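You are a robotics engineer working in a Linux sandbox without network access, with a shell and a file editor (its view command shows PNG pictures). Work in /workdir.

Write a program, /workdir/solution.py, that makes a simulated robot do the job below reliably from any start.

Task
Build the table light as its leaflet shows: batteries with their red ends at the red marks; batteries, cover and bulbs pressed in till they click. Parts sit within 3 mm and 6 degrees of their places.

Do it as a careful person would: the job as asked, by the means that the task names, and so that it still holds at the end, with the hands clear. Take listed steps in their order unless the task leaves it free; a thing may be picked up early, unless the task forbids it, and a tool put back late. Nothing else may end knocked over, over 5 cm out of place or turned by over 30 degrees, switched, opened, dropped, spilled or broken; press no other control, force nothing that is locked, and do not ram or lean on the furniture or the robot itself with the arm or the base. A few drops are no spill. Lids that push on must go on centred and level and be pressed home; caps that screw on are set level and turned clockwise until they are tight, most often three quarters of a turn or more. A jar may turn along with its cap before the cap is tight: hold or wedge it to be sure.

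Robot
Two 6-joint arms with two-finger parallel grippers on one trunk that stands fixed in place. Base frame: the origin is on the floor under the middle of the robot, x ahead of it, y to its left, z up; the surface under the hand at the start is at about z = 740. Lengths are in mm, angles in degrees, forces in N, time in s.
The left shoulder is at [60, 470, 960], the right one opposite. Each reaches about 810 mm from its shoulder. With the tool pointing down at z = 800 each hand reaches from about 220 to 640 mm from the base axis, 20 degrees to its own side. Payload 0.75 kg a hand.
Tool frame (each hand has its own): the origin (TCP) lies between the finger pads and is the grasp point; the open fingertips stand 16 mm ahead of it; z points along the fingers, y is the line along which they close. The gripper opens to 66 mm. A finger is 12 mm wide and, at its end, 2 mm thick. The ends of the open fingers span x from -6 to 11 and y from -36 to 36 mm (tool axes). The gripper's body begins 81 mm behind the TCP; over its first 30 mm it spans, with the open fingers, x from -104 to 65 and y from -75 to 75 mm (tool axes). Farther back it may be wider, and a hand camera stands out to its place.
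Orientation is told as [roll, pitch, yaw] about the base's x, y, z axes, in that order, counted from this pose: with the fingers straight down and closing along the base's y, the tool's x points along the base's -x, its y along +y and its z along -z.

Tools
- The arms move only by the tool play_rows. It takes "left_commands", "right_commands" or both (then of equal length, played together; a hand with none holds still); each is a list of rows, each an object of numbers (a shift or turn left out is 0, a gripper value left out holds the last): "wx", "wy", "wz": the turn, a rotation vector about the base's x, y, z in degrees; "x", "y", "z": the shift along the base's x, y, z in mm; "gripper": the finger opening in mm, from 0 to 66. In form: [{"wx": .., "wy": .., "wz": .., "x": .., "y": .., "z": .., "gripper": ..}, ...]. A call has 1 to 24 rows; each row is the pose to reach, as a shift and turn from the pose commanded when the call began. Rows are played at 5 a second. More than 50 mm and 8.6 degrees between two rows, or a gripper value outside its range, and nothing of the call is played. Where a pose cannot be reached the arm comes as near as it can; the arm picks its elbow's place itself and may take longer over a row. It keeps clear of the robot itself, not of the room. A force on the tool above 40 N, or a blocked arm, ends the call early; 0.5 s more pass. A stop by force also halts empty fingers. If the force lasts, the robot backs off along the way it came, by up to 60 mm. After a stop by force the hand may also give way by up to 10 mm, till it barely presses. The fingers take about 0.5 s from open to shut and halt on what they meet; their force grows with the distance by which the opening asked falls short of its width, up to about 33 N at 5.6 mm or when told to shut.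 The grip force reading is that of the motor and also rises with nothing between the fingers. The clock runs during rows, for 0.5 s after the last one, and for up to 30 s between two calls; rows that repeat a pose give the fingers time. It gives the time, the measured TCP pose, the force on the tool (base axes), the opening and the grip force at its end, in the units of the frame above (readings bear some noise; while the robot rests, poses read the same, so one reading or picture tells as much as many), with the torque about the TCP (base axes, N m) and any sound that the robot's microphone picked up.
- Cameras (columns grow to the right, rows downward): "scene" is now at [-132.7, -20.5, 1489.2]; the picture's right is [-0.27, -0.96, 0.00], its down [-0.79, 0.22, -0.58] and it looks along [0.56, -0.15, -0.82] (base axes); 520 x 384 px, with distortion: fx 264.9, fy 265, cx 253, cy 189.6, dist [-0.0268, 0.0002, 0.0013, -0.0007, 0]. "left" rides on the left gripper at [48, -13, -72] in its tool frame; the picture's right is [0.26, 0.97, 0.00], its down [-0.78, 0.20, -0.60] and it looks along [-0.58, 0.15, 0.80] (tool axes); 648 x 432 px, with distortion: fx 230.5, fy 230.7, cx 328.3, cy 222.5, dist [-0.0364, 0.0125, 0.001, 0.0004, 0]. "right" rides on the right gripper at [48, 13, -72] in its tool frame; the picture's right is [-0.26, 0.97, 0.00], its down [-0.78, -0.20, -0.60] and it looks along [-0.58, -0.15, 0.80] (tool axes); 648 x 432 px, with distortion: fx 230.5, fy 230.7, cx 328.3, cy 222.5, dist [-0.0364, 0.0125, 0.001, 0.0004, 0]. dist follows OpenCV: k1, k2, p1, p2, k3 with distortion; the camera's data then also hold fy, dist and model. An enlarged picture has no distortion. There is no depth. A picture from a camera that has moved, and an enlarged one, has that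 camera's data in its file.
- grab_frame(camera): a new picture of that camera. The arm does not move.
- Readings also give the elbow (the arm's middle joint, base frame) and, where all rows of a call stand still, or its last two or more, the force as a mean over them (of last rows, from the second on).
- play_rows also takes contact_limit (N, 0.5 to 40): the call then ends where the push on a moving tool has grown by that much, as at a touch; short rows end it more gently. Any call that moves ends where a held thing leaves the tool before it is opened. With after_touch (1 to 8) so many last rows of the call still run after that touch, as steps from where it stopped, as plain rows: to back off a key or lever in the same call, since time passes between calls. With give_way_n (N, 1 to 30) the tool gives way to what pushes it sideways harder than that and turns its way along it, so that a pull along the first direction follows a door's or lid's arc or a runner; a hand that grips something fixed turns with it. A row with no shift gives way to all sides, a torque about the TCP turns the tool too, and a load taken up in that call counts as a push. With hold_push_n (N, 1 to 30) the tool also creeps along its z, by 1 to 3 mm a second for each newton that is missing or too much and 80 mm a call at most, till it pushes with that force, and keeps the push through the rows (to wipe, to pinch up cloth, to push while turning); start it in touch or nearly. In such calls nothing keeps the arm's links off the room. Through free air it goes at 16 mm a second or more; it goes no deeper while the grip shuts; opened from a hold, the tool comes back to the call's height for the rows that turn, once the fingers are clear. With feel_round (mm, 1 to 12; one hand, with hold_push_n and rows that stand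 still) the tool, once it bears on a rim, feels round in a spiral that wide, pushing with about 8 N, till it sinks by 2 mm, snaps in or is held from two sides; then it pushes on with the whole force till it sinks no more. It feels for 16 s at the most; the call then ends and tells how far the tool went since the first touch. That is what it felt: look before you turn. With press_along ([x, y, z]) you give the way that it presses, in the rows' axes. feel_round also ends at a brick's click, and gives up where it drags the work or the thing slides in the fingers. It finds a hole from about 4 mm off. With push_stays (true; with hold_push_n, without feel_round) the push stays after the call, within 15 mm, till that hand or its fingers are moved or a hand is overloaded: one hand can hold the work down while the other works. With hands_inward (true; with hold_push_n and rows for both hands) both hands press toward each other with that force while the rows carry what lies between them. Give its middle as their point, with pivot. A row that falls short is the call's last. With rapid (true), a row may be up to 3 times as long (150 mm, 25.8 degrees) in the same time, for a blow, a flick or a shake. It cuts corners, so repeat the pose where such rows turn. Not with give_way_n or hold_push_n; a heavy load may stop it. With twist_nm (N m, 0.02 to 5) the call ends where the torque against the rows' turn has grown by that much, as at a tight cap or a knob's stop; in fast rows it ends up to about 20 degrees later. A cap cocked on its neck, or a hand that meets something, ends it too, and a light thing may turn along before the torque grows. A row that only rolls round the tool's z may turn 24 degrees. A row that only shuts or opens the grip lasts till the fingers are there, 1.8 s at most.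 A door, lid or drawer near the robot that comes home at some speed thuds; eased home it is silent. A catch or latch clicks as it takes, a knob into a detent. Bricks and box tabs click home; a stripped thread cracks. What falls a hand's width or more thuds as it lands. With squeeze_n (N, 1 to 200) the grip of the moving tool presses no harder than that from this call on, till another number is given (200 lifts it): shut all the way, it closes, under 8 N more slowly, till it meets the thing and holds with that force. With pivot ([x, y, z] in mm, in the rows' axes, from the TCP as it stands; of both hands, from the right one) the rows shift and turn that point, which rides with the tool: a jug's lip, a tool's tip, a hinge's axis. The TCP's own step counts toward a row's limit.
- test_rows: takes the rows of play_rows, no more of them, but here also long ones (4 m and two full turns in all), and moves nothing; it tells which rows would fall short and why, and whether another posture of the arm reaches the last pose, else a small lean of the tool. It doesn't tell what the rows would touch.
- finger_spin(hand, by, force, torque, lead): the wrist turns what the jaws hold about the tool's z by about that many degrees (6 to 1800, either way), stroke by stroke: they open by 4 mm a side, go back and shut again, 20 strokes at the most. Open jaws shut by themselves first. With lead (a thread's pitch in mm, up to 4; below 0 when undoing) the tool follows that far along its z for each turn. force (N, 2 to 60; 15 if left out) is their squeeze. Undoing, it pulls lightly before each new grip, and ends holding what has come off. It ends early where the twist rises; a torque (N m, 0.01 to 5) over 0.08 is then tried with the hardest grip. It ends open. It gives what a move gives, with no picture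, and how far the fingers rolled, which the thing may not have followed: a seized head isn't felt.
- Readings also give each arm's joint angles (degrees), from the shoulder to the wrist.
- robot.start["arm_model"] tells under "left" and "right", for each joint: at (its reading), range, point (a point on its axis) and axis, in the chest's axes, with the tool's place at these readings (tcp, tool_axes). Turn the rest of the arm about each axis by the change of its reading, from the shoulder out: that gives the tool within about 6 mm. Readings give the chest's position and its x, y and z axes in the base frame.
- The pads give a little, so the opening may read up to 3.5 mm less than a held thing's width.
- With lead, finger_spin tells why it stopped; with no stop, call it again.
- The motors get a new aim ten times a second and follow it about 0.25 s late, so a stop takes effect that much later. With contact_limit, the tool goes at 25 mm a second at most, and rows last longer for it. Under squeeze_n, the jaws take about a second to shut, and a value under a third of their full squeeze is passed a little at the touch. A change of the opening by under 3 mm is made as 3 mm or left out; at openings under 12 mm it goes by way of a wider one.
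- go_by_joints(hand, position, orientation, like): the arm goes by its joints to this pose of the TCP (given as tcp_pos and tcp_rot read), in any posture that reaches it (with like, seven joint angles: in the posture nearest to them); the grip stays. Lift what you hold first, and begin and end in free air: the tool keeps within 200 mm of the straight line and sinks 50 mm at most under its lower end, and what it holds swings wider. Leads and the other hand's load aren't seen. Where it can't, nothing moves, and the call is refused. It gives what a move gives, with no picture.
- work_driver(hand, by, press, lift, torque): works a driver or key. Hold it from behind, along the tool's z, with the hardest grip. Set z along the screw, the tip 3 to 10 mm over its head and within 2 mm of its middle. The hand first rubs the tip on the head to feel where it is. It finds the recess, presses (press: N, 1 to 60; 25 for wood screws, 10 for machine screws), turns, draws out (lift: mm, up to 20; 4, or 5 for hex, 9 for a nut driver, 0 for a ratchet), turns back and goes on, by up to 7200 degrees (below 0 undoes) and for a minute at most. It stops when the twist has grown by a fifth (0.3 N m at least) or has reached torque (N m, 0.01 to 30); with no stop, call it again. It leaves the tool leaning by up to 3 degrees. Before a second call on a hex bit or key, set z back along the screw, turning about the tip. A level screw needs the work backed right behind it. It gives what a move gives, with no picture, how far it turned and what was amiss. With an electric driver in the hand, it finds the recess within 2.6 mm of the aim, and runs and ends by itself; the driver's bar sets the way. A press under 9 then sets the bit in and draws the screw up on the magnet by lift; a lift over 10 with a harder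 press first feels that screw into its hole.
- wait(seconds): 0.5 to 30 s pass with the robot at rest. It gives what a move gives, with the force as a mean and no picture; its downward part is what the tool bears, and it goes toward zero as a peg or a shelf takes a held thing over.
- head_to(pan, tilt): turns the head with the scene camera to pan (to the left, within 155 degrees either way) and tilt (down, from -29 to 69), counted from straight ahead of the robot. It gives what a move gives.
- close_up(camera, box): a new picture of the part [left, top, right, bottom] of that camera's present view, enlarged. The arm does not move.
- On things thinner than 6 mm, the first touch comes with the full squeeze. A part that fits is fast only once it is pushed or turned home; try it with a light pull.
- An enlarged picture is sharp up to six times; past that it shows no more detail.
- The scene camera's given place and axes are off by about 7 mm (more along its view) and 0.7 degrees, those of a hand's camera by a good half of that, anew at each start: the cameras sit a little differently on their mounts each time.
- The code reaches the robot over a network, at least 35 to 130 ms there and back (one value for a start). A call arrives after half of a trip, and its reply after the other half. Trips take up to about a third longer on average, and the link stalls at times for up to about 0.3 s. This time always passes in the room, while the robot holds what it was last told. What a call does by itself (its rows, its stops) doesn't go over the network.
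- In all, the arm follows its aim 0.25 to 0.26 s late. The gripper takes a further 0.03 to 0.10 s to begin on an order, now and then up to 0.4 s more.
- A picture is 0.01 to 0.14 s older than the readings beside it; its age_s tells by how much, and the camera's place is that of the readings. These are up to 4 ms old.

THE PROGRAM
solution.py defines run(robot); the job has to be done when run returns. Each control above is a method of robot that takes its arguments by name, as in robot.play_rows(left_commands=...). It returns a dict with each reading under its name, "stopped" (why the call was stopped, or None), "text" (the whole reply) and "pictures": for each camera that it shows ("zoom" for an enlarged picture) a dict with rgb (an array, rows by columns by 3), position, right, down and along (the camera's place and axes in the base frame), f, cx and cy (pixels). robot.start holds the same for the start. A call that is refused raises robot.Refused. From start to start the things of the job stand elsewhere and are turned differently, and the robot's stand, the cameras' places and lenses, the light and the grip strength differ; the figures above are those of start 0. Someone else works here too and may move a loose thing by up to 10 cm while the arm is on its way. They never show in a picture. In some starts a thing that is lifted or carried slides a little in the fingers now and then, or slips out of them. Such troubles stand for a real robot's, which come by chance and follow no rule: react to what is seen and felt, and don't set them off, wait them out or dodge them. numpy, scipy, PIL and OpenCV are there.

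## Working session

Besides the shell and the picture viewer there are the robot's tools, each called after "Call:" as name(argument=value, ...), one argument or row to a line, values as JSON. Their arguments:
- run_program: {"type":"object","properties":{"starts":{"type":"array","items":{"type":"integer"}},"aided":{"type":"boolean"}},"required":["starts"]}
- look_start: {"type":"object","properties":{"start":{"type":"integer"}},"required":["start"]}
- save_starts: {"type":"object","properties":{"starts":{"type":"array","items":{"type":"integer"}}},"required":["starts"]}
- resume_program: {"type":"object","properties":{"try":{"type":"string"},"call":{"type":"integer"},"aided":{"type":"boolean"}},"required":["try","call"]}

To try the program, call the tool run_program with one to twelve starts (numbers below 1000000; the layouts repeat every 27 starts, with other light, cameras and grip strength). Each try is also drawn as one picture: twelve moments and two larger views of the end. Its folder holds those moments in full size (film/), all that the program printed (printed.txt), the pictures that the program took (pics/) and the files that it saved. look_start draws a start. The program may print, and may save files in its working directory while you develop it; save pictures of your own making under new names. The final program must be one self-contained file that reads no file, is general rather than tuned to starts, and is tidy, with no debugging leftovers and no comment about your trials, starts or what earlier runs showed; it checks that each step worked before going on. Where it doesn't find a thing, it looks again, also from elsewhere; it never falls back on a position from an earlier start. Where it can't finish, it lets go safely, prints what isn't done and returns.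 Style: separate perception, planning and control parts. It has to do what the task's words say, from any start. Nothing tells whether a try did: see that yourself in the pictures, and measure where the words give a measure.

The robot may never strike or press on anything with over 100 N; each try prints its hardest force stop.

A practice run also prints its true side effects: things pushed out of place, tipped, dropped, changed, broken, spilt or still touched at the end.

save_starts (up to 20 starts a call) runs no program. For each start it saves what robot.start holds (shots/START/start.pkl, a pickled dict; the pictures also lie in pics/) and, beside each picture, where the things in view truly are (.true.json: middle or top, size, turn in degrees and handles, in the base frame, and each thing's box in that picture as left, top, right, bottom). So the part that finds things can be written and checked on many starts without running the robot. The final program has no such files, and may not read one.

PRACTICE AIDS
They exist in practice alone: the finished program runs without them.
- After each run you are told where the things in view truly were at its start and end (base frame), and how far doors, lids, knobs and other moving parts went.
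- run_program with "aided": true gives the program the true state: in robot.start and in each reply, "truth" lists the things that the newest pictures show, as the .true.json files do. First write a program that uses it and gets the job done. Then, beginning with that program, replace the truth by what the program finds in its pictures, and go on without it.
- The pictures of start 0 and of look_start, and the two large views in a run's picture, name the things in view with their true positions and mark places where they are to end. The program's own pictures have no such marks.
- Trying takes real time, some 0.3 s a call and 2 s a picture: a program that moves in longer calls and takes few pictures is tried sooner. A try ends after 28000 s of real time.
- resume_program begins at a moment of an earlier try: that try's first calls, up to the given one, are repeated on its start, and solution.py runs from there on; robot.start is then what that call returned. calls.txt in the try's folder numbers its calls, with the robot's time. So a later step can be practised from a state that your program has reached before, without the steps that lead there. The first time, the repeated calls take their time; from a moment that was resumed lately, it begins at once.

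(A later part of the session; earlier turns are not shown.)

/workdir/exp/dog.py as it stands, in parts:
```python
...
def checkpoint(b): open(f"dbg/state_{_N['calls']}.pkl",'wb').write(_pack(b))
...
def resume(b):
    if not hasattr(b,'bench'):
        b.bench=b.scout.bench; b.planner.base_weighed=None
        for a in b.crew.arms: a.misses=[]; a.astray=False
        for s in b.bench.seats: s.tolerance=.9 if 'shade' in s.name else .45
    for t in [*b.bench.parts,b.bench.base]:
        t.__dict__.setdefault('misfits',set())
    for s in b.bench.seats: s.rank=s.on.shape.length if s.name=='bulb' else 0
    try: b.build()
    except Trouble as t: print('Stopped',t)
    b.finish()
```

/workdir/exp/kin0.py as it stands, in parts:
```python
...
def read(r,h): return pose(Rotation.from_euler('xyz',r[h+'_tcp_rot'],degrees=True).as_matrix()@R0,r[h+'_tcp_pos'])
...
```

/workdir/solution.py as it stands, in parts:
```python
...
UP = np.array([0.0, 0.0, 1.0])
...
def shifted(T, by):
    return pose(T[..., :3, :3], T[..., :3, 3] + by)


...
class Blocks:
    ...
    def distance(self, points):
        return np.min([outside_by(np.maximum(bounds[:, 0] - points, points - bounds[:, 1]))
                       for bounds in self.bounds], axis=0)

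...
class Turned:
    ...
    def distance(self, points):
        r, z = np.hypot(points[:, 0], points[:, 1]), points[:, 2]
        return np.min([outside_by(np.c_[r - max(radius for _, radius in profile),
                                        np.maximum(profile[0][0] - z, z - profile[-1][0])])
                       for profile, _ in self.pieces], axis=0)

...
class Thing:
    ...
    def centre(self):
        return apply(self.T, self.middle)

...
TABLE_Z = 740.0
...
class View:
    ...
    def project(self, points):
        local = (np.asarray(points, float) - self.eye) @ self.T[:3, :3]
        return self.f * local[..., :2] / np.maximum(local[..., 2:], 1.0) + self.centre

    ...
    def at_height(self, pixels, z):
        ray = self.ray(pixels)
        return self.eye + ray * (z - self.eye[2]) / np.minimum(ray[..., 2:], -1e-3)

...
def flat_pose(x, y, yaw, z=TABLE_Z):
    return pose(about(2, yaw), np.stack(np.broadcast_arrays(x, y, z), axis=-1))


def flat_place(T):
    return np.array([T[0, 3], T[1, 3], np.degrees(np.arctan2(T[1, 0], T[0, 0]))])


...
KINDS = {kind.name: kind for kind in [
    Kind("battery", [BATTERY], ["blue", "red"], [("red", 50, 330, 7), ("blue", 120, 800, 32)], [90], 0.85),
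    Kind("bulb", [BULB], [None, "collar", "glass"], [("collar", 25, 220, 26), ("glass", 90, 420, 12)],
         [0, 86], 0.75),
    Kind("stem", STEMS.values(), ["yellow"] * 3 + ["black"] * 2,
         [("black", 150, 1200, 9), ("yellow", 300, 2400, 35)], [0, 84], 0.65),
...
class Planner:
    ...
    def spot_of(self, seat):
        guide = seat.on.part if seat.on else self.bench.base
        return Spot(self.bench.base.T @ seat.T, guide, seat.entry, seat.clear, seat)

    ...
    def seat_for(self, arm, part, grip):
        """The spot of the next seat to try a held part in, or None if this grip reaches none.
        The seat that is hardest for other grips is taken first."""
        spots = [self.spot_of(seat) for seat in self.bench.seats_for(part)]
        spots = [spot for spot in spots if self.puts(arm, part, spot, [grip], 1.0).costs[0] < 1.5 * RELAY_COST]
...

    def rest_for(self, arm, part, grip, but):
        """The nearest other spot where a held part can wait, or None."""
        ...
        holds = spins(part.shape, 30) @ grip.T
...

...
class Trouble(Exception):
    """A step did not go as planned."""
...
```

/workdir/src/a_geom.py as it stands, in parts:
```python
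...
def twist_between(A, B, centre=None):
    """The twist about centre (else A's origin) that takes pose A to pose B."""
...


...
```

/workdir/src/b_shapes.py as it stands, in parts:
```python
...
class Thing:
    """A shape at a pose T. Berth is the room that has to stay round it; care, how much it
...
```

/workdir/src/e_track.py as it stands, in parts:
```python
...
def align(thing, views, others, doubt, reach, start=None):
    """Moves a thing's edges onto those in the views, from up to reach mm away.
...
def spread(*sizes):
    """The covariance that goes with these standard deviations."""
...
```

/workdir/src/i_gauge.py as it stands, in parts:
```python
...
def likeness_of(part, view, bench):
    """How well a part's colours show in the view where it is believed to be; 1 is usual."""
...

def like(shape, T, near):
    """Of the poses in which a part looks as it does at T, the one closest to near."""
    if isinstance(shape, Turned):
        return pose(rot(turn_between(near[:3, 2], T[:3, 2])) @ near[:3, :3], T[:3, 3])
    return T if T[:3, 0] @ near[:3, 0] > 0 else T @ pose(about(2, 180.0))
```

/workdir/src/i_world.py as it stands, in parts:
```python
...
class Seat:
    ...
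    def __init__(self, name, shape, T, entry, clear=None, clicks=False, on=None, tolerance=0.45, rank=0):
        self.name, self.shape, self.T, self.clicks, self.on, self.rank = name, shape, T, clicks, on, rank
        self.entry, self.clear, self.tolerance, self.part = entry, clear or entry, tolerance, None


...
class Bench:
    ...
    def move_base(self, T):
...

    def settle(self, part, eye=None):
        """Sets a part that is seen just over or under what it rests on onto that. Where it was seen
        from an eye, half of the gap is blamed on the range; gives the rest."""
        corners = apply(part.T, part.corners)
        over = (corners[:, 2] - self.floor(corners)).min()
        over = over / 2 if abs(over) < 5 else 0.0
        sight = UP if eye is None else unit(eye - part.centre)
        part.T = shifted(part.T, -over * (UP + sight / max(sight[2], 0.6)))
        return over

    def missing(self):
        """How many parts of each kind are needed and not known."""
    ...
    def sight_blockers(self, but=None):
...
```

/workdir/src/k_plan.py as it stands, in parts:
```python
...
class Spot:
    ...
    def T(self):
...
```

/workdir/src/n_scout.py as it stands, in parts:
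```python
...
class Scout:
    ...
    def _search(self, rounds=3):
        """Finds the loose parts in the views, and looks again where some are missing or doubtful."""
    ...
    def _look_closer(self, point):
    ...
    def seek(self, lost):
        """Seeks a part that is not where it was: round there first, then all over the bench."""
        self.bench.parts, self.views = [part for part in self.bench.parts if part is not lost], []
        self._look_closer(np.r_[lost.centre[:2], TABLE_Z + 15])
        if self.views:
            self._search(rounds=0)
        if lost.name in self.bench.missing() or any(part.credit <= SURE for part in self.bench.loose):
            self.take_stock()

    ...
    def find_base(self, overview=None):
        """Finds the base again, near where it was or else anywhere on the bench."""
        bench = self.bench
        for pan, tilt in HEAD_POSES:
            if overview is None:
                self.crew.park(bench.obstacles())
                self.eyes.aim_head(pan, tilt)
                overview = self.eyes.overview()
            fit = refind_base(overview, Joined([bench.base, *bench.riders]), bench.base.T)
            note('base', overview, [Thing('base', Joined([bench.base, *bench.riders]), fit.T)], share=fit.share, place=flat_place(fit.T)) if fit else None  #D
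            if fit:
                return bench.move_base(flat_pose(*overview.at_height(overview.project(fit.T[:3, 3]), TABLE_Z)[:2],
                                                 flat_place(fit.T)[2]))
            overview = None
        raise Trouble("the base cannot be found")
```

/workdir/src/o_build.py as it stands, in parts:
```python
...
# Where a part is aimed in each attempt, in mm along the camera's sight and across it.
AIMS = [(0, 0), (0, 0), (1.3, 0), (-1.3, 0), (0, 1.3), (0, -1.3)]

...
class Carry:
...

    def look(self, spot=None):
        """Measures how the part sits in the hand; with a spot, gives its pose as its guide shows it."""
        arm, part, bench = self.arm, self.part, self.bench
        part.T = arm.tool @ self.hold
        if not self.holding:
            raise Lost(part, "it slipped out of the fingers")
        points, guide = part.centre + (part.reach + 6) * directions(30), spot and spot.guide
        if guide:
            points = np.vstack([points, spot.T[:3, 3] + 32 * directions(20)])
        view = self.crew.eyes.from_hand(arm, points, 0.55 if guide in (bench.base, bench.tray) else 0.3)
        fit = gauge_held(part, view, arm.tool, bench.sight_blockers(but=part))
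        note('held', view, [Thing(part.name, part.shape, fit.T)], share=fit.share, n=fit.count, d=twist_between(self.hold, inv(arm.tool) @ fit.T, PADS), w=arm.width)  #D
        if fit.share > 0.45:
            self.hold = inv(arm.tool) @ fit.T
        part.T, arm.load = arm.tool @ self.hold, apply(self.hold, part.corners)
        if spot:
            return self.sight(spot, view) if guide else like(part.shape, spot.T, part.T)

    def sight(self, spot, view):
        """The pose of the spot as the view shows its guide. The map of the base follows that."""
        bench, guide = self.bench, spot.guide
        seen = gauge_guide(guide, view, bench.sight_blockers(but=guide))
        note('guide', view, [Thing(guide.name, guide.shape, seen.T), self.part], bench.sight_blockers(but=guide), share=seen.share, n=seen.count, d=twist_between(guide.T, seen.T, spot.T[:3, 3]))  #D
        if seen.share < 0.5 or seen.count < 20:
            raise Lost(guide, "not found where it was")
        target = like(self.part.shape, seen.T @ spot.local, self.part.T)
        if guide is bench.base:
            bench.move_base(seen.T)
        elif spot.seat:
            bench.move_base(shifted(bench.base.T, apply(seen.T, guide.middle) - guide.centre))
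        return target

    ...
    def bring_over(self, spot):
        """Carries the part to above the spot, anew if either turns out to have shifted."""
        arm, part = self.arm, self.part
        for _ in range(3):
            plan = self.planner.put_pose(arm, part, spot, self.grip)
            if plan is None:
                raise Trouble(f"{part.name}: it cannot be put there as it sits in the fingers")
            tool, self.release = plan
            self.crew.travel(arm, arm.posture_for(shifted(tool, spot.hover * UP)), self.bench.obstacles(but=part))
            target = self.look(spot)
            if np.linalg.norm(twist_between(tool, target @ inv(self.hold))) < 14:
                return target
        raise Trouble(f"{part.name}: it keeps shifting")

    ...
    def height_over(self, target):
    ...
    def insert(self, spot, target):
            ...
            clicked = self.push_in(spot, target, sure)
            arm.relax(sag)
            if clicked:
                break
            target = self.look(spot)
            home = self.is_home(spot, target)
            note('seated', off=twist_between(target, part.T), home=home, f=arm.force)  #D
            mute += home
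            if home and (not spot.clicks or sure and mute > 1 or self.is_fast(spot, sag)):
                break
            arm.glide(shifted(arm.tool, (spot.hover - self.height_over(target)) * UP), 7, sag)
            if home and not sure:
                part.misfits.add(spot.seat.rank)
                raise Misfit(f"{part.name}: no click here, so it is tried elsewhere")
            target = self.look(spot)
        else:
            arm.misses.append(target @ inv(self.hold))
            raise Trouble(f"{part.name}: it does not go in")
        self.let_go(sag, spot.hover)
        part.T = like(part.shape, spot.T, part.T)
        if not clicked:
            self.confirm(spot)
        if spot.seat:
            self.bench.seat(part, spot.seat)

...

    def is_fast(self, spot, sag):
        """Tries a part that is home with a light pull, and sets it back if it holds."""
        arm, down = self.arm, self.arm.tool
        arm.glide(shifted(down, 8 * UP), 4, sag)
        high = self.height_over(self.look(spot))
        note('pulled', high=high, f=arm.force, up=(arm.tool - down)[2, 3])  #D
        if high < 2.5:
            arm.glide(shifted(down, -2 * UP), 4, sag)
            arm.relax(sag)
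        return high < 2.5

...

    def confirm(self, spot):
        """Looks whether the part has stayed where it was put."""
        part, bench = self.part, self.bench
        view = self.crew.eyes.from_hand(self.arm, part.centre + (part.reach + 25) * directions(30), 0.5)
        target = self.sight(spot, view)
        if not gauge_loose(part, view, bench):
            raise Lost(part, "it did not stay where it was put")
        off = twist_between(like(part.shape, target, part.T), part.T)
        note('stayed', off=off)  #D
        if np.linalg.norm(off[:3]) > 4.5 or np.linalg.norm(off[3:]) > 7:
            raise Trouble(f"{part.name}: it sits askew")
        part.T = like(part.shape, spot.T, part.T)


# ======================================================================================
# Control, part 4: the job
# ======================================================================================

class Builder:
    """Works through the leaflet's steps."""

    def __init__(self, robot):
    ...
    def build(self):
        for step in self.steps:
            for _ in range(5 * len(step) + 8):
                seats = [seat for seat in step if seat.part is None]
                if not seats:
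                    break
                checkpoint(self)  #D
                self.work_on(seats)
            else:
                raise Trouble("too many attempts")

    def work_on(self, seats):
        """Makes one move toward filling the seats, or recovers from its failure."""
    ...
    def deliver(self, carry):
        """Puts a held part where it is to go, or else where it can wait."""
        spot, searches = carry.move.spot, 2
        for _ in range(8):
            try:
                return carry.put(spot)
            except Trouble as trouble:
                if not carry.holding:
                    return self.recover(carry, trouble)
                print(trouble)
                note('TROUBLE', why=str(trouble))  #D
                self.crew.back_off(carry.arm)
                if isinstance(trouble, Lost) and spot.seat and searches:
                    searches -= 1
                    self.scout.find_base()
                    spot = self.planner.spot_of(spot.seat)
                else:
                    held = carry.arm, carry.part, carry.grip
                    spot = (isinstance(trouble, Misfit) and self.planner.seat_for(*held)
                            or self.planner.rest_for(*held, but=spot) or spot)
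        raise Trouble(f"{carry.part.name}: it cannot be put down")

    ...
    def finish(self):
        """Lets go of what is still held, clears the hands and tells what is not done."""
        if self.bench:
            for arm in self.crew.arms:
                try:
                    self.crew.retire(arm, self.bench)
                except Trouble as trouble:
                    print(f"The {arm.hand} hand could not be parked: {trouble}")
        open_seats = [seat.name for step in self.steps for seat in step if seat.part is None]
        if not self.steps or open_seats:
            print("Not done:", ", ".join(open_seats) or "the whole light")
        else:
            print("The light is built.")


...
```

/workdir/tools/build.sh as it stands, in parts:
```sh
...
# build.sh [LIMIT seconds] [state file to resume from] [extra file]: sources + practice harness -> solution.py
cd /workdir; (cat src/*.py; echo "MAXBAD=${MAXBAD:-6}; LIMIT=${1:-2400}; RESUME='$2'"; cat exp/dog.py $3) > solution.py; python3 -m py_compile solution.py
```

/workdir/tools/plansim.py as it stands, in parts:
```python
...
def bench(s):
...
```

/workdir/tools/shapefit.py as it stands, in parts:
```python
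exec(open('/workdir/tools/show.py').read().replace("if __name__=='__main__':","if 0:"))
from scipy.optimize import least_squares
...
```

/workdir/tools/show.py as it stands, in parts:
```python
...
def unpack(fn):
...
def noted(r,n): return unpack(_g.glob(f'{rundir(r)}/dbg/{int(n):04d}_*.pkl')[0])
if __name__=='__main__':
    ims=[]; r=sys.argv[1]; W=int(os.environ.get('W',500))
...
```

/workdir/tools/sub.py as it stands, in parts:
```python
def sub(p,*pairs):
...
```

```bash
cd /workdir && cat src/i_find.py src/h_paint.py
```

```text
# ======================================================================================
# Perception, part 5: finding the things
# ======================================================================================

ROW_SLOPE = 0.2  # how the row of lights sinks toward the right in the leaflet's drawing
SURE, LIKELY = 0.65, 0.28
ON_TABLE = spread(15, 15, 10, 1.0, 1.0, 4)


class Blob:
    """A patch of a picture, laid out on the level plane at height z."""

    def __init__(self, view, outline, z):
        flat = view.at_height(outline, z)[:, :2].astype(np.float32)
        (x, y), sides, turn = cv2.minAreaRect(flat)
        self.centre, self.area = np.array([x, y, z]), cv2.contourArea(flat)
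        self.length, self.width = max(sides), min(sides)
        self.yaw = turn if sides[0] >= sides[1] else turn + 90
        self.outline, self.pixel = outline, outline.mean(axis=0)


def blobs(view, mask, z):
    outlines, family = cv2.findContours(mask.astype(np.uint8), cv2.RETR_CCOMP, cv2.CHAIN_APPROX_NONE)
    found = [Blob(view, outline[:, 0].astype(float), z) for i, outline in enumerate(outlines)
             if len(outline) > 10 and family[0, i, 3] < 0]
    return [blob for blob in found if on_bench(blob.centre)]


def on_bench(point):
    return 150 < point[0] < 800 and abs(point[1]) < 720


def tidy_mask(mask, close, erase):
    """The mask with gaps of so many pixels closed, and then specks of so many erased."""
    mask = mask.astype(np.uint8)
    for operation, size in ((cv2.MORPH_CLOSE, close), (cv2.MORPH_OPEN, erase)):
        size = 2 * int(size / 2) + 1
        mask = cv2.morphologyEx(mask, operation, cv2.getStructuringElement(cv2.MORPH_ELLIPSE, (size, size)))
    return mask


def best_fit(view, name, shape, poses, radius, keep=3, lean=np.eye(4)):
    """The thing on the table that fits the view best, from a number of rough poses, with its fit."""
    thing = Thing(name, shape, np.eye(4))
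    slid = sorted((slide_pose(view, thing, T @ lean, (), radius, 4.0) for T in poses), key=lambda s: -s[0])
    fits = []
    for _, T in slid[:keep]:
        thing.T = flat_pose(*view.at_height(view.project(T[:3, 3]), TABLE_Z)[:2], flat_place(T)[2]) @ lean
        fits.append(track(thing, [view], (), ON_TABLE))
    fit = max(fits, key=lambda fit: fit.share * min(fit.count, 100), default=None)
    if fit is None or fit.share < 0.55:
        return None, None
    thing.T = flat_pose(*flat_place(fit.T)) @ lean
    return thing, fit


def find_base(view, shape):
    """The base, from the black battery holder on it."""
    grey = view.blurred().max(axis=2)
    bench = [(x, y, TABLE_Z) for x in range(320, 600, 20) for y in range(-300, 300, 20)]
    level = np.median(sample(grey, view.project(bench)[None]))
    holders = [blob for share in (0.3, 0.42)
               for blob in blobs(view, tidy_mask(grey < share * level, 7, 5), TABLE_Z + 37)
               if 85 < blob.length < 150 and blob.width < 50]
    poses = [flat_pose(*blob.centre[:2], blob.yaw + turn) @ pose(p=(0, -HOLDER_Y, 0))
             for blob in holders for turn in (0, 180)]
    return best_fit(view, "base", shape, poses, 16)


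def refind_base(view, shape, T):
    """The fit of the base near the pose T where it was, else anywhere; None if it does not show."""
    x, y, yaw = flat_place(T)
    searches = [lambda: best_fit(view, "base", shape, [flat_pose(x, y, yaw + turn) for turn in (0, -7, 7)], 30, 2),
                lambda: find_base(view, shape),
                lambda: best_fit(view, "base", shape, [flat_pose(x + dx, y + dy, yaw + turn) for dx in (-50, 50)
                                                       for dy in (-50, 50) for turn in (-18, -9, 0, 9, 18)], 70)]
    fits = []
    for search in searches:
        fits += filter(None, search()[1:])
        if any(fit.share > 0.7 for fit in fits):
            break
    return max(fits, key=lambda fit: fit.share, default=None)


def find_mat(view, name, shape, ys):
    poses = [flat_pose(x, y, 0) for x in range(370, 620, 60) for y in ys]
    return best_fit(view, name, shape, poses, 45, keep=4)


def find_leaflet(view):
    poses = [flat_pose(x, y, yaw) for x in range(600, 830, 70) for y in range(-300, 260, 60) for yaw in (-5, 5)]
    return best_fit(view, "leaflet", LEAFLET, poses, 50, keep=4, lean=LEAFLET_LEAN)


def read_leaflet(view, leaflet):
    """The shades' colours and the stems' lengths along the base's x, from the leaflet's picture of
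    the finished light; None if that does not show."""
    across, up = np.meshgrid(np.arange(0, -105, -0.5), np.arange(10, 135, 0.5))
    points = apply(leaflet.T, np.stack([0 * up, across, up], axis=-1).reshape(-1, 3))
    paper = points[::97]
    painting = Painting(view, paper, np.full(paper.shape, 0.9), [leaflet])
    likely, found = PAINT_TABLE[painting.codes_at(points)].reshape(*up.shape, -1), []
    for colour in SHADES:
        count, _, sizes, middles = cv2.connectedComponentsWithStats(
            tidy_mask(likely[..., PAINT[colour]] > 0.5, 5, 9))
        if count < 2:
            return None
        found.append((*middles[1 + sizes[1:, cv2.CC_STAT_AREA].argmax()] / 2, colour))
    along, height, colours = zip(*sorted(found))
    if np.abs(np.diff(along) / np.mean(np.diff(along)) - 1).max() > 0.35:
        return None
    ranks = np.argsort(np.argsort(np.array(height) + ROW_SLOPE * np.array(along)))
    return colours, [KIT_STEMS[rank] for rank in ranks]


def find_fingers(view, said_mount):
    """The fit of a hand's open fingers, in its tool frame with the camera where it is said to be."""
    own, jaws = View(view.rgb, view.f, view.centre, said_mount), Thing("jaws", JAWS, np.eye(4))
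    J = lever(own.eye, jaws.centre) @ block_diag(said_mount[:3, :3], said_mount[:3, :3])
    doubt = J @ spread(3.5, 3.5, 6, 0.4, 0.4, 0.4) @ J.T
    starts = [slide_pose(own, jaws, pose(p=depth * said_mount[:3, 2]), (), 10, 0.8)[1]
              for depth in range(-15, 16, 5)]
    return max((align(jaws, [own], (), doubt, 3.0, start) for start in starts), key=lambda fit: fit.share)


def on_axis(origin, axis):
    """A pose at the origin whose z is the axis."""
    return pose(rot(turn_between(UP, axis)), origin)


def directions(count):
    """So many directions, spread evenly; the first is straight up."""
    z, turn = np.linspace(1, -1, count), 2.39996 * np.arange(count)
    return np.c_[np.sqrt(1 - z * z) * np.cos(turn), np.sqrt(1 - z * z) * np.sin(turn), z]


def heap(blob):
    """A stand-in for an unknown thing, as wide as its patch and narrowing upward."""
    half, height = np.array([blob.length, blob.width]) / 2, min(0.45 * blob.width, 80)
    steps = [((-k * half[0], k * half[0]), (-k * half[1], k * half[1]), (0, h * height))
             for k, h in ((0.8, 0.35), (0.6, 1.0))]
    return Thing("clutter", Blocks([], plain=steps), flat_pose(*blob.centre[:2], blob.yaw), berth=-6.0)


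class Kind:
    """A kind of turned part: a stencil for each of its sizes; the patches that give one away, as
    (paint, least and most area, distance from the part's top); the tilts at which it comes to
    rest; and the likeness that it usually has."""

    def __init__(self, name, shapes, paints, clues, rests, usual, hollow=0.0):
        self.name, self.clues, self.rests, self.usual = name, clues, np.array(rests, float), usual
        self.stencils = [Stencil(shape, paints, hollow) for shape in shapes]

    def rested(self, axes):
        """The axes, tipped to the nearest tilt at which the part rests."""
        tilt = np.radians(self.rests[np.abs(angle_between(axes, UP)[:, None] - self.rests).argmin(axis=1)])
        return np.c_[unit(axes[:, :2]) * np.sin(tilt)[:, None], np.cos(tilt)]


KINDS = {kind.name: kind for kind in [
    Kind("battery", [BATTERY], ["blue", "red"], [("red", 50, 330, 7), ("blue", 120, 800, 32)], [90], 0.85),
    Kind("bulb", [BULB], [None, "collar", "glass"], [("collar", 25, 220, 26), ("glass", 90, 420, 12)],
         [0, 86], 0.75),
    Kind("stem", STEMS.values(), ["yellow"] * 3 + ["black"] * 2,
         [("black", 150, 1200, 9), ("yellow", 300, 2400, 35)], [0, 84], 0.65),
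    *[Kind(colour + " shade", [shape], [colour], [(colour, 400, 3200, 20)], [0, 90], 0.8, hollow=17.0)
      for colour, shape in SHADES.items()]]}


def refit(part, views, others, doubt):
    """The best fit of a part's edges, begun where it is believed to be or with it at rest there."""
    axis = KINDS[part.name].rested(part.T[None, :3, 2])[0]
    at_rest = twist_pose(np.r_[0, 0, 0, turn_between(part.T[:3, 2], axis)], part.centre) @ part.T
    return max((align(part, views, others, doubt, 4.0, start) for start in (at_rest, part.T)),
               key=lambda fit: fit.share)


class Search:
    """Looks for loose parts in a set of views."""

    def __init__(self, bench, views):
        self.bench, self.chance = bench, np.random.default_rng(0)
        scenery = (bench.tray, bench.base, bench.leaflet)
        self.paintings = [Painting(view, *bench.swatches(), scenery) for view in views]
        for painting in self.paintings:
            painting.blank(bench.base, bench.base.shape.solids[1:])
            for part in bench.parts:
                painting.blank(part)

    def find(self, kind, wanted):
        """Adds up to so many parts of the kind to the bench, and gives them."""
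        found, doubtful = [], []
        for view, pixel, below_top in self._clues(kind):
            if len(found) == wanted:
                break
            part = self._best_at(kind, view, pixel, below_top)
            if part is not None and self._is_new(part):
                (found if part.credit > SURE else doubtful).append(part)
                if part.credit > SURE:
                    self._keep(part)
        for part in sorted(doubtful, key=lambda part: -part.credit):
            if len(found) < wanted and part.credit > LIKELY and self._is_new(part):
                found.append(self._keep(part))
        self.rejected = [part for part in doubtful if self._is_new(part)]  #D
        return found

    def find_cover(self):
        views, fits = [painting.view for painting in self.paintings], []
        for painting in self.paintings:
            for blob in blobs(painting.view, tidy_mask(painting.share("black", "collar") > 0.5, 7, 7), TABLE_Z + 20):
                if 95 < blob.length < 170 and 22 < blob.width < 70 and not any(fit.share > 0.75 for fit in fits):
                    cover = Thing("cover", COVER, flat_pose(*blob.centre[:2], blob.yaw, self.bench.floor(blob.centre)))
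                    fits.append(align(cover, views, self.bench.sight_blockers(), spread(8, 8, 4, 3, 3, 6), 9.0))
        fit = max(fits, key=lambda fit: fit.share * min(fit.count, 100), default=None)
        if fit is None or fit.share < 0.5:
            return []
        return [self._keep(Thing("cover", COVER, fit.T))]

    def find_clutter(self):
        """Adds a heap for each big thing on the bench that the first view shows and the kit lacks."""
        painting, bench = self.paintings[0], self.bench
        foreign = painting.share("mat", "black", "red", "green", "purple", "blue") > 0.5
        foreign = foreign.astype(np.uint8)
        for thing in (bench.tray, bench.mat):
            outline = painting.view.project(apply(thing.T, thing.shape.solids[0].corners * [1.02, 1.03, 1]))
            cv2.fillConvexPoly(foreign, cv2.convexHull(outline.astype(np.int32)), 0)
        x, y = bench.tray.centre[:2]
        zone = [(x + dx, side, TABLE_Z) for dx in (-150, 230) for side in (bench.mat.centre[1], y + 410)]
        cv2.fillConvexPoly(foreign, cv2.convexHull(
            painting.view.project(apply(bench.leaflet.T, bench.leaflet.corners)).astype(np.int32)), 0)
        foreign &= cv2.fillConvexPoly(0 * foreign, cv2.convexHull(painting.view.project(zone).astype(np.int32)), 1)
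        for blob in blobs(painting.view, tidy_mask(foreign, 9, 21), TABLE_Z + 15):
            if blob.area > 3800:
                bench.clutter.append(heap(blob))

    def _is_new(self, part):
        """Whether the part takes room that no known thing takes."""
        axis = apply(part.T, np.linspace(0.2, 0.8, 5)[:, None] * part.shape.length * UP)
        return self.bench.holds(part.centre) and all(other.distance(axis).min() > 2 for other in self.bench.parts)

    def _keep(self, part):
        for painting in self.paintings:
            painting.blank(part)
        self.bench.parts.append(part)
        return part

    def _clues(self, kind):
        for paint, least, most, below_top in kind.clues:
            for painting in self.paintings:
                view = painting.view
                for blob in blobs(view, tidy_mask(painting.share(paint) > 0.5, 5, 3), TABLE_Z + 20):
                    area = cv2.contourArea(blob.outline.astype(np.float32)) / view.scale(blob.centre) ** 2
                    u, v = blob.outline.astype(int).T
                    if least < area < most and np.mean(painting.codes[v, u] == UNSEEN) < 0.6:
                        yield view, blob.pixel, below_top

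    def _afloat(self, shape, tops, axes):
        """How far the part would be above what is under it, and above the table."""
        z, r = np.array([spot for profile, _ in shape.pieces for spot in profile], float).T
        spots = tops[:, None] + (z[:, None] - shape.length) * axes[:, None]
        lowest = spots[..., 2] - r * np.sqrt(np.maximum(1 - axes[:, 2:] ** 2, 0))
        floor = np.minimum(self.bench.floor(spots), np.where(axes[:, 2:] > 0.9, TABLE_Z + MAT_TOP, np.inf))
        return (lowest - floor).min(axis=1), lowest.min(axis=1) - TABLE_Z

    def _score(self, kind, stencil, paintings, tops, axes):
        """The likeness, lowered where the part would lean, float or lie within the table."""
        over_floor, over_table = self._afloat(stencil.shape, tops, axes)
        amiss = np.clip(over_floor - 2, 0, 20) / 40 + np.maximum(-over_table - 2, 0) / 15
        amiss += 0.07 * np.minimum(angle_between(axes, kind.rested(axes)) / 6, 1)
        return stencil.likeness(paintings, tops - stencil.shape.length * axes, axes) / (1 + amiss)

    def _best_at(self, kind, view, pixel, below_top):
        """The part of that kind that best explains a patch at the pixel, with the credit that its
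        colours and its edges give it."""
        heights = np.arange(TABLE_Z + 5, TABLE_Z + 45 + kind.stencils[-1].shape.length - below_top, 6)
        anchors = np.array([view.at_height(pixel, z) for z in heights])
        paintings = [painting for painting in self.paintings if painting.view.shows(anchors).any()]
        ways = directions(110)[:55 + 55 * ("shade" not in kind.name)]
        axes = np.repeat(ways, len(anchors), axis=0)
        tops = np.tile(anchors, (len(ways), 1)) + below_top * axes
        score = kind.stencils[0].likeness(paintings, tops - kind.stencils[0].shape.length * axes, axes)
        best = (score - 0.0005 * tops[:, 2]).argmax()
        if score[best] < 0.25:
            return None
        climbs = [self._climb(kind, stencil, paintings, tops[best], axes[best]) for stencil in kind.stencils]
        parts, least = [], max(0.3, 0.9 * max(score for score, _ in climbs))
        for score, part in climbs:
            views = [painting.view for painting in paintings if painting.view.shows(part.centre).any()]
            if score > least and views:
                fit = refit(part, views, self.bench.sight_blockers(), spread(3, 3, 3, 7, 7, 7))
                part.T, part.credit = fit.T, min(score / kind.usual, 1) ** 1.5 * fit.share
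                part.dbg=(round(score/kind.usual,2),round(fit.share,2))  #D
                parts.append(part)
        return max(parts, key=lambda part: part.credit, default=None)

    def _climb(self, kind, stencil, paintings, top, axis):
        """Betters a pose by trying others round it; half of them are put at rest."""
        length = stencil.shape.length
        for size in (5.0, 4.0, 3.0, 2.0, 1.3, 0.8):
            steps = size * np.vstack([np.zeros(6), self.chance.normal(size=(119, 6)) * 0.7])
            axes = unit(length * axis + steps[:, :3] - 1.5 * steps[:, 3:])
            tops = top + steps[:, :3]
            rested = kind.rested(axes[60:])
            tops[60:] += min(length, 40) / 2 * (rested - axes[60:])
            axes[60:] = rested
            tops[90:, 2] -= self._afloat(stencil.shape, tops[90:], axes[90:])[0]
            score = self._score(kind, stencil, paintings, tops, axes)
            top, axis = tops[score.argmax()], axes[score.argmax()]
        return score.max(), Thing(kind.name, stencil.shape, on_axis(top - length * axis, axis))


# ======================================================================================
# Perception, part 4: telling things by their colours
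# ======================================================================================

# Each paint's colour, in a light in which the mats read (1, 1, 1), and its range of brightness.
PAINTS = {"mat": ((1.0, 1.0, 1.0), 0.58, 1.5), "wood": ((0.88, 0.71, 0.51), 0.3, 1.4),
          "walnut": ((0.76, 0.56, 0.38), 0.1, 1.1), "black": ((1.0, 1.0, 1.0), 0.02, 0.46),
          "yellow": ((0.68, 0.5, 0.12), 0.25, 1.6), "glass": ((1.0, 0.94, 0.8), 0.75, 1.6),
          "collar": ((0.26, 0.35, 0.27), 0.1, 0.5), "red": ((0.8, 0.19, 0.14), 0.25, 1.4),
          "green": ((0.23, 0.58, 0.26), 0.25, 1.2), "purple": ((0.56, 0.26, 0.69), 0.25, 1.2),
          "blue": ((0.22, 0.36, 0.76), 0.2, 1.3)}
PAINT = {name: i for i, name in enumerate(PAINTS)}
LEVELS = 64
UNSEEN = LEVELS ** 3


def paint_table():
    """For each colour code, how likely it is each paint. The last code, UNSEEN, is none of them."""
    level = 1.6 * ((np.arange(LEVELS, dtype=np.float32) + 0.5) / LEVELS) ** 2
    rgb = np.stack(np.meshgrid(level, level, level, indexing="ij"), axis=-1).reshape(-1, 3)
    hue, bright = rgb / rgb.sum(axis=1, keepdims=True), np.log(rgb.max(axis=1))
    likely = []
    for colour, dim, light in PAINTS.values():
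        own = np.array(colour, np.float32) / sum(colour)
        width = 0.012 + 0.17 * np.linalg.norm(own - 1 / 3) + 0.005 / (rgb.max(axis=1) + 0.05)
        off = ((hue - own) ** 2).sum(axis=1) / width ** 2
        off += (np.maximum(np.maximum(np.log(dim) - bright, bright - np.log(light)), 0) / 0.1) ** 2
        likely.append((1 + off / 6) ** -8)
    likely = np.array(likely, np.float32).T
    return np.vstack([likely / (likely.sum(axis=1, keepdims=True) + 1e-5), np.zeros(len(PAINTS), np.float32)])


PAINT_TABLE = paint_table()


class Painting:
    """A view as colour codes, white-balanced on points whose colours are known, with the depth
    at which the scenery ends its sight."""

    def __init__(self, view, points, colours, scenery):
        self.view, seen = view, view.shows(points)
        picture = view.blurred()
        if seen.sum() > 20:
            white = np.median(sample(picture, view.project(points[seen])[None])[0] / colours[seen], axis=0)
        else:
            white = picture.mean(axis=(0, 1)) / PAINTS["wood"][0]
        level = np.minimum(np.sqrt(picture / (1.6 * np.maximum(white, 1))) * LEVELS, LEVELS - 1)
        self.codes = level.astype(np.int32) @ np.array([LEVELS ** 2, LEVELS, 1], np.int32)
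        self.codes[view.rgb.max(axis=2) == 0] = UNSEEN
        self.codes[[0, -1]] = self.codes[:, [0, -1]] = UNSEEN
        for blind in view.blinds:
            self._blank(apply(view.T, blind.corners))
        pixels = np.stack(np.meshgrid(*(np.arange(2, size + 4, 4) for size in view.size)), axis=-1)
        far = view.eye + 2000 * view.ray(pixels.reshape(-1, 2))
        met = [solid.met_at(apply(inv(thing.T), far), apply(inv(thing.T), view.eye), 0.0)
               for thing in scenery for solid in thing.shape.solids[:3]]
        self.depth = 2000 * np.min(met, axis=0).reshape(pixels.shape[:2])

    def _blank(self, corners):
        outline = cv2.convexHull(np.clip(self.view.project(corners), -2e4, 2e4).astype(np.int32))
        cv2.fillConvexPoly(self.codes, outline, UNSEEN)

    def blank(self, thing, solids=None, swell=1.5):
        """Takes what a known thing covers out of the picture."""
        if self.view.depth(apply(thing.T, thing.corners)).min() > 10:
            for solid in solids or thing.shape.solids:
                outward = np.sign(solid.corners - solid.corners.mean(axis=0))
                self._blank(apply(thing.T, solid.corners + swell * outward))

    def share(self, *paints):
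        return PAINT_TABLE[:, [PAINT[paint] for paint in paints]].sum(axis=1)[self.codes]

    def codes_at(self, points):
        u, v = np.moveaxis(np.clip(self.view.project(points) + 0.5, 0, self.view.size - 1).astype(int), -1, 0)
        return np.where(self.view.depth(points) < self.depth[v // 4, u // 4] + 14, self.codes[v, u], UNSEEN)


def far_apart(points, count):
    """So many of the points, spread evenly among them."""
    away, chosen = -np.linalg.norm(points - points.mean(axis=0), axis=1), []
    for i in range(count):
        chosen.append(points[away.argmax()])
        from_it = np.linalg.norm(points - chosen[-1], axis=1)
        away = np.minimum(away, from_it) if i else from_it
    return np.array(chosen)


class Stencil:
    """The paints that a turned shape shows, for each ten degrees between its axis and the line of
    sight: spots (along the axis as seen, across it, toward the eye) on each piece and round it."""

    def __init__(self, shape, paints, hollow=0.0):
        self.shape = shape
        own = sorted({PAINT[paint] for paint in paints if paint})
        self.table = np.c_[PAINT_TABLE[:, own], 1 - PAINT_TABLE[:, own].sum(axis=1)]
        self.column = np.repeat(np.arange(len(own) + 1), 18)
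        pieces = np.array([own.index(PAINT[paint]) if paint else len(own) + 1 for paint in paints] + [-1])
        sides = [self._side(angle, pieces, len(own), hollow) for angle in np.radians(np.arange(5, 180, 10))]
        self.spots, self.weights = (np.array(part, np.float32) for part in zip(*sides))

    def _side(self, angle, pieces, count, hollow):
        sin, cos, origin = np.sin(angle), np.cos(angle), np.array([30, 30])
        drawn = np.full((60, 140), -1, np.int32)
        for i, solid in list(enumerate(self.shape.solids))[::1 if cos > 0 else -1]:
            flat = solid.corners @ np.array([[-cos, 0, sin], [0, 1, 0]]).T + origin
            cv2.fillConvexPoly(drawn, cv2.convexHull(np.round(flat).astype(np.int32)), i)
        away = cv2.distanceTransform((drawn < 0).astype(np.uint8), cv2.DIST_L2, 3)
        v, u = np.mgrid[:60, :140] - origin[:, None, None]
        through = np.all([np.hypot((u - z * sin) / cos, v) < hollow for z in (0, self.shape.length)], axis=0)
        inner = [cv2.distanceTransform(((pieces[drawn] == i) & ~through).astype(np.uint8), cv2.DIST_L2, 3)
                 for i in range(count)]
        masks = [depth > np.clip(depth.max() - 1, 1, 2.2) for depth in inner]
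        spots, weights = [], []
        for mask in masks + [(away > 3) & (away < 6)]:
            every = np.c_[u[mask], v[mask]] if mask.any() else np.zeros((1, 2))
            chosen = far_apart(every, 18)
            depth = np.clip(chosen[:, 0] / sin, 0, self.shape.length) * cos if sin > 0.5 else \
                np.full(18, self.shape.length * max(cos, 0))
            spots.append(np.c_[chosen, depth])
            weights.append(np.full(18, min(np.sqrt(mask.sum()), 12.0)))
        return np.vstack(spots), np.concatenate(weights) / np.sum(weights)

    def likeness(self, paintings, origins, axes):
        """How well the shape at each origin and axis agrees with the paintings, from 0 to 1."""
        hits = np.full((len(axes), self.column.max() + 1), 0.03, np.float32)
        seen = np.full_like(hits, 0.07)
        for painting in paintings:
            eye = painting.view.eye
            sight = unit(eye - origins - axes * self.shape.length / 2)
            cos = (sight * axes).sum(axis=1, keepdims=True)
            along = unit(axes - cos * sight)
            side = (np.degrees(np.arccos(np.clip(cos[:, 0], -0.999, 0.999))) / 10).astype(int)
            points = origins[:, None] + self.spots[side] @ np.stack([along, np.cross(sight, along), sight], axis=1)
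            codes = painting.codes_at(points)
            weight = self.weights[side] * (codes != UNSEEN)
            hits += (weight * self.table[codes, self.column]).reshape(len(axes), -1, 18).sum(axis=2)
            seen += weight.reshape(len(axes), -1, 18).sum(axis=2)
        share, weight = hits / seen, np.sqrt(seen[:, :-1])
        return share[:, -1] * np.exp((weight * np.log(share[:, :-1])).sum(axis=1) / weight.sum(axis=1))
```

```bash
cd /workdir && cat > /tmp/t1.py <<'E'
exec(open('/workdir/tools/show.py').read().replace("__name__=='__main__'","False"))
b=unpack('/workdir/runs/026_start8/dbg/state_836.pkl'); bench=b.bench
D=noted('026',536); v=D['view']; T=D['things'][0].T
print(twist_between(bench.base.T,T))
for seat in bench.seats:
    if seat.part: seat.part.T=T@seat.T
bench.base.T=T
for seat in bench.seats[3:]:
    part=seat.part or Thing(seat.name,seat.shape,T@seat.T)
    others=[o for o in bench.sight_blockers(but=part) if o not in bench.loose]
    fit=align(part,[v],others,spread(1,1,1,1,1,1),2.5)
    print(seat.name,bool(seat.part),round(fit.share,2),fit.count,twist_between(part.T,fit.T).round(1),round(likeness_of(part,v,bench),2))
E
python3 /tmp/t1.py; W=1400 python3 tools/show.py 026 536
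```

```text
[-0.72 -0.26  1.39 -0.11 -0.23  0.38]
stem True 0.86 22 [ 0.2 -0.8  0.2  0.2  0.1  0. ] 0.45
stem True 0.71 89 [-0.4  0.2 -0.3  0.3  0.1  0. ] 0.63
stem True 0.75 130 [-0.1 -0.3 -0.1 -0.2  0.1 -0. ] 0.7
stem True 0.74 57 [ 0.5 -0.1  0.6  0.   0.5 -0. ] 0.62
stem True 0.84 45 [ 0.8 -0.7  0.5  0.2  0.3  0. ] 0.51
bulb True 1.0 20 [ 0.1 -0.2  0.1  0.   0.   0. ] 0.34
bulb True 0.73 114 [-0.1  0.3 -0.  -0.1  0.  -0. ] 0.69
bulb True 0.77 114 [ 0.1 -0.2  0.1  0.  -0.   0. ] 0.9
bulb True 1.0 14 [ 0.2  0.5  0.1 -0.1  0.  -0. ] 0.33
bulb True 1.0 14 [-0.  0. -0. -0.  0. -0.] 0.26
red shade True 1.0 116 [-0.1  0.  -0.1 -0.1  0.4 -0. ] 0.97
yellow shade False 0.2 116 [-0.4  0.3 -0.3  0.1  0.   0. ] 0.28
green shade False 0.15 131 [-0.1  0.7 -0.1  0.1  0.1  0. ] 0.08
purple shade True 0.96 134 [ 0.3  1.3  0.2  0.2 -0.1  0. ] 0.91
blue shade True 0.99 133 [-0.6 -0.1 -0.2  0.2  0.2  0. ] 0.93
```

View /workdir/v/a.png

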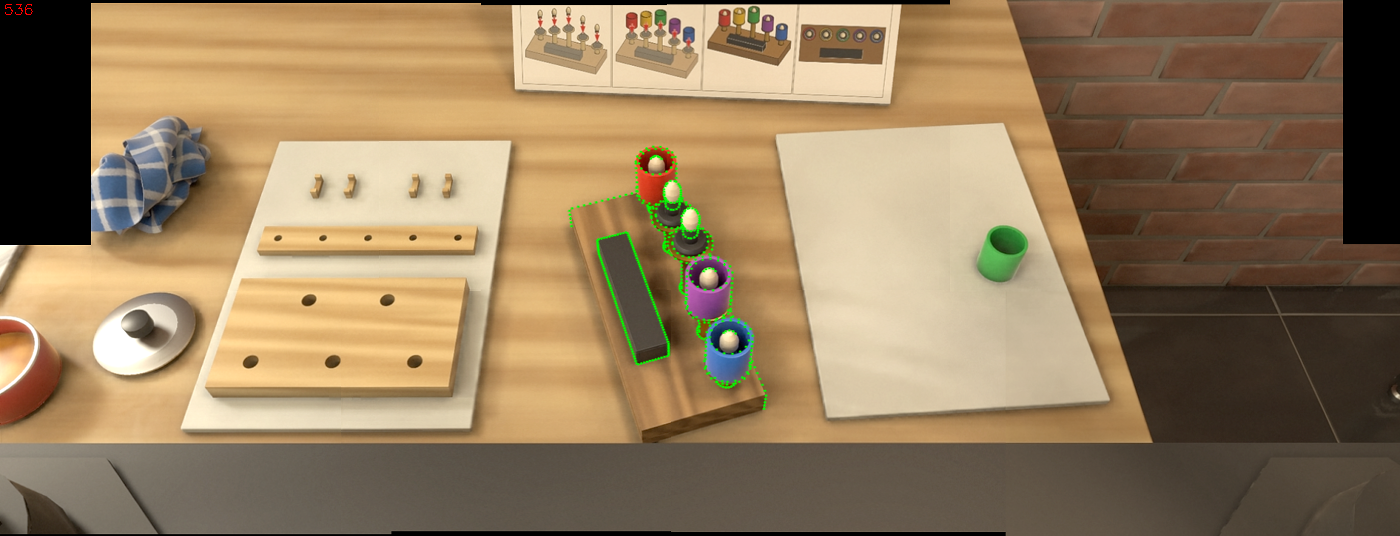

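```bash
cd /workdir && cat > /tmp/e1.py <<'E'
exec(open('tools/sub.py').read())
sub('src/o_build.py',
('''    def look(self, spot=None):
        """Measures how the part sits in the hand; with a spot, gives its pose as its guide shows it."""''',
'''    def look(self, spot=None, known=None):
        """Measures how the part sits in the hand; with a spot, gives its pose as its guide shows it."""'''),
('''return self.sight(spot, view) if guide else''','''return self.sight(spot, view, known) if guide else'''),
('''    def sight(self, spot, view):
        """The pose of the spot as the view shows its guide. The map of the base follows that."""''',
'''    def sight(self, spot, view, known=None):
        """The pose of the spot as the view shows its guide; the map of the base follows that.
        Where the guide is all but hidden, a pose that is known from before is kept."""'''),
('''        if seen.share < 0.5 or seen.count < 20:
''','''        if known is not None and seen.count < 55:
            return like(self.part.shape, known, self.part.T)
        if seen.share < 0.5 or seen.count < 20:
'''),
('''            target = self.look(spot)
            home = self.is_home''','''            target = self.look(spot, target)
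            home = self.is_home'''),
('self.is_fast(spot, sag)):','self.is_fast(spot, target, sag)):'),
('''            self.confirm(spot)
        if spot.seat:
            self.bench.seat(part, spot.seat)''','''            self.confirm(spot, target)
        if spot.seat:
            self.bench.seat(part, spot.seat)
            spot.seat.mute = spot.clicks and not clicked'''),
('def is_fast(self, spot, sag):','def is_fast(self, spot, target, sag):'),
('self.height_over(self.look(spot))','self.height_over(self.look(spot, target))'),
('def confirm(self, spot):','def confirm(self, spot, target):'),
('''        target = self.sight(spot, view)
        if not gauge''','''        target = self.sight(spot, view, target)
        if not gauge'''),
('np.linalg.norm(off[:3]) > 4.5 or','np.linalg.norm(off[:3]) > 5.5 or'),
('''        for step in self.steps:
            for _ in range(5 * len(step) + 8):
                seats = [seat for seat in step if seat.part is None]
                if not seats:
                    break
                checkpoint(self)  #D
                self.work_on(seats)
            else:
                raise Trouble("too many attempts")
''','''        """Works on the first step that is not done, and looks the work over as each step ends."""
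        least, futile = len(self.bench.seats), 0
        while futile < MOST_FUTILE_MOVES:
            seats = next(filter(None, ([seat for seat in step if seat.part is None] for step in self.steps)), None)
            if seats is None:
                return
            checkpoint(self)  #D
            self.work_on(seats)
            if all(seat.part for seat in seats):
                self.scout.find_base()
            left = sum(seat.part is None for seat in self.bench.seats)
            least, futile = min(least, left), (futile + 1) * (left >= least)
        raise Trouble("too many attempts")
'''),
('''                    self.scout.find_base()
                    spot = self.planner.spot_of(spot.seat)
                else:
                    held = carry.arm, carry.part, carry.grip
                    spot = (isinstance(trouble, Misfit) and self.planner.seat_for(*held)
                            or self.planner.rest_for(*held, but=spot) or spot)
''','''                    self.scout.find_base()
                    if spot.guide in self.bench.sight_blockers():
                        continue
                held = carry.arm, carry.part, carry.grip
                spot = (isinstance(trouble, Misfit) and self.planner.seat_for(*held)
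                        or self.planner.rest_for(*held, but=spot) or spot)
'''),
('''        if not self.steps or open_seats:
            print("Not done:", ", ".join(open_seats) or "the whole light")
        else:
''','''        open_seats += [f"the click of a {seat.name}" for step in self.steps for seat in step if seat.mute]
        if not self.steps or open_seats:
            print("Not done:", ", ".join(open_seats) or "the whole light")
        else:
'''),
('''AIMS = [''','''AIMS = ['''),
('''# Control, part 4: the job
# ======================================================================================
''','''# Control, part 4: the job
# ======================================================================================

MOST_FUTILE_MOVES = 14  # in a row, without one more seat filled

'''),
)
sub('src/i_world.py',
('''self.entry, self.clear, self.tolerance, self.part = entry, clear or entry, tolerance, None''',
'''self.entry, self.clear, self.tolerance = entry, clear or entry, tolerance
        self.part, self.mute = None, False  # what is in it, and whether that failed to click'''),
('''    def settle(self, part, eye=None):''','''    def forget(self, part):
        self.parts = [other for other in self.parts if other is not part]
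        for seat in self.seats:
            if seat.part is part:
                seat.part = None

    def settle(self, part, eye=None):'''),
)
sub('src/n_scout.py',
('''        self.bench.parts, self.views = [part for part in self.bench.parts if part is not lost], []
        self._look_closer(np.r_[lost.centre[:2], TABLE_Z + 15])
        if self.views:
            self._search(rounds=0)
''','''        self.bench.forget(lost)
        self.views = []
        if self.bench.base.distance(lost.centre[None] * [1, 1, 0] + TABLE_Z * UP)[0] < 30:
            self.find_base()
        if lost.name in self.bench.missing():
            self._look_closer(np.r_[lost.centre[:2], TABLE_Z + 15])
        if self.views:
            self._search(rounds=0)
'''),
('''        """Finds the base again, near where it was or else anywhere on the bench."""''',
'''        """Finds the base again, near where it was or else anywhere, and checks what is on it."""'''),
('''                return bench.move_base(flat_pose(*overview.at_height(overview.project(fit.T[:3, 3]), TABLE_Z)[:2],
                                                 flat_place(fit.T)[2]))
            overview = None
        raise Trouble("the base cannot be found")''',
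'''                x, y, _ = overview.at_height(overview.project(fit.T[:3, 3]), TABLE_Z)
                bench.move_base(flat_pose(x, y, flat_place(fit.T)[2]))
                return self._check_seats(overview)
            overview = None
        raise Trouble("the base cannot be found")

    def _check_seats(self, view):
        """Puts the map right where a part has left its seat, or where a lost one stands in a seat."""
        bench = self.bench
        for seat in bench.seats:
            if seat.part and not seat.clicks:
                fit = gauge_seated(seat.part, view, bench)
                note('check', name=seat.name, share=fit.share, n=fit.count) if fit.share < .65 else None  #D
                if fit.count > 45 and fit.share < 0.4:
                    print(f"A {seat.name} has left its place.")
                    bench.forget(seat.part)
            elif not seat.part and seat.name in set(bench.missing()) & set(KINDS) and not (seat.on and not seat.on.part):
                part = Thing(seat.name, seat.shape, shifted(bench.base.T @ seat.T, 2 * seat.clicks * UP))
                fit = gauge_seated(part, view, bench)
                note('checkfree', name=seat.name, share=fit.share, n=fit.count) if fit.share > .4 else None  #D
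                if fit.count > 45 and fit.share > 0.62 and likeness_of(part, view, bench) > 0.35:
                    bench.parts.append(part)
                    if not seat.clicks:
                        bench.seat(part, seat)'''),
)
sub('src/i_gauge.py',
('''def like(shape, T, near):''','''def gauge_seated(part, view, bench):
    """The fit of a part that may be in its seat, in a view in which the base has been found."""
    return align(part, [view], bench.sight_blockers(but=part), spread(1.5, 1.5, 1.5, 1, 1, 1), 3.0)


def like(shape, T, near):'''))
sub('exp/dog.py',("    try: b.build()","    for s in b.bench.seats: s.__dict__.setdefault('mute',False)\n    try: b.build()"))
E
python3 /tmp/e1.py && cat tools/build.sh && MAXBAD=8 tools/build.sh 3300 && python3 -c "
import ast;ast.parse(open('/workdir/solution.py').read())" && python3 -m pyflakes solution.py 2>/dev/null | head; cat > /tmp/t2.py <<'E'
exec(open('/workdir/tools/show.py').read().replace("__name__=='__main__'","False"))
def note(tag,view=None,things=(),others=(),**d): print(tag,d)
b=unpack('/workdir/runs/026_start8/dbg/state_836.pkl'); bench=b.bench
D=noted('026',536); v=D['view']
b.scout.find_base(v); print(bench.missing(),[s.name for s in bench.seats if not s.part])
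for i in (13,5,10): bench.forget(bench.seats[i].part)
print(bench.missing())
b.scout.find_base(v); print(bench.missing(),[s.name for s in bench.seats if not s.part],[p.name for p in bench.loose])
g=[p for p in bench.loose if p.name=='green shade'][0]; bench.seat(g,bench.seats[15])
b.scout.find_base(v); print(bench.missing())
E
python3 /tmp/t2.py
```

```text
#!/bin/sh
# build.sh [LIMIT seconds] [state file to resume from] [extra file]: sources + practice harness -> solution.py
cd /workdir; (cat src/*.py; echo "MAXBAD=${MAXBAD:-6}; LIMIT=${1:-2400}; RESUME='$2'"; cat exp/dog.py $3) > solution.py; python3 -m py_compile solution.py
base {'share': 0.7053406998158379, 'place': array([ 356.01,   21.12, -162.68])}
{} ['yellow shade', 'green shade']
{'stem': 1, 'bulb': 1, 'red shade': 1}
base {'share': 0.5980582524271845, 'place': array([ 356.48,   21.04, -162.81])}
check {'name': 'stem', 'share': 0.5394736842105263, 'n': 76}
check {'name': 'stem', 'share': 0.5072463768115942, 'n': 138}
checkfree {'name': 'stem', 'share': 0.6134969325153374, 'n': 163}
checkfree {'name': 'red shade', 'share': 1.0, 'n': 116}
{'stem': 1, 'bulb': 1} ['stem', 'bulb', 'yellow shade', 'green shade'] ['yellow shade', 'green shade']
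base {'share': 0.6307385229540918, 'place': array([ 356.54,   21.01, -162.75])}
checkfree {'name': 'stem', 'share': 0.8166666666666667, 'n': 60}
checkfree {'name': 'bulb', 'share': 1.0, 'n': 22}
check {'name': 'green shade', 'share': 0.16260162601626016, 'n': 123}
A green shade has left its place.
{'bulb': 1, 'green shade': 1}
```

```bash
cd /workdir && df -h . | tail -1 && du -sh runs | tail -1 && du -sh runs/026*
```

```text
/dev/vda        252G  4.3G   77G   6% /
2.8G	runs
327M	runs/026_start8
```

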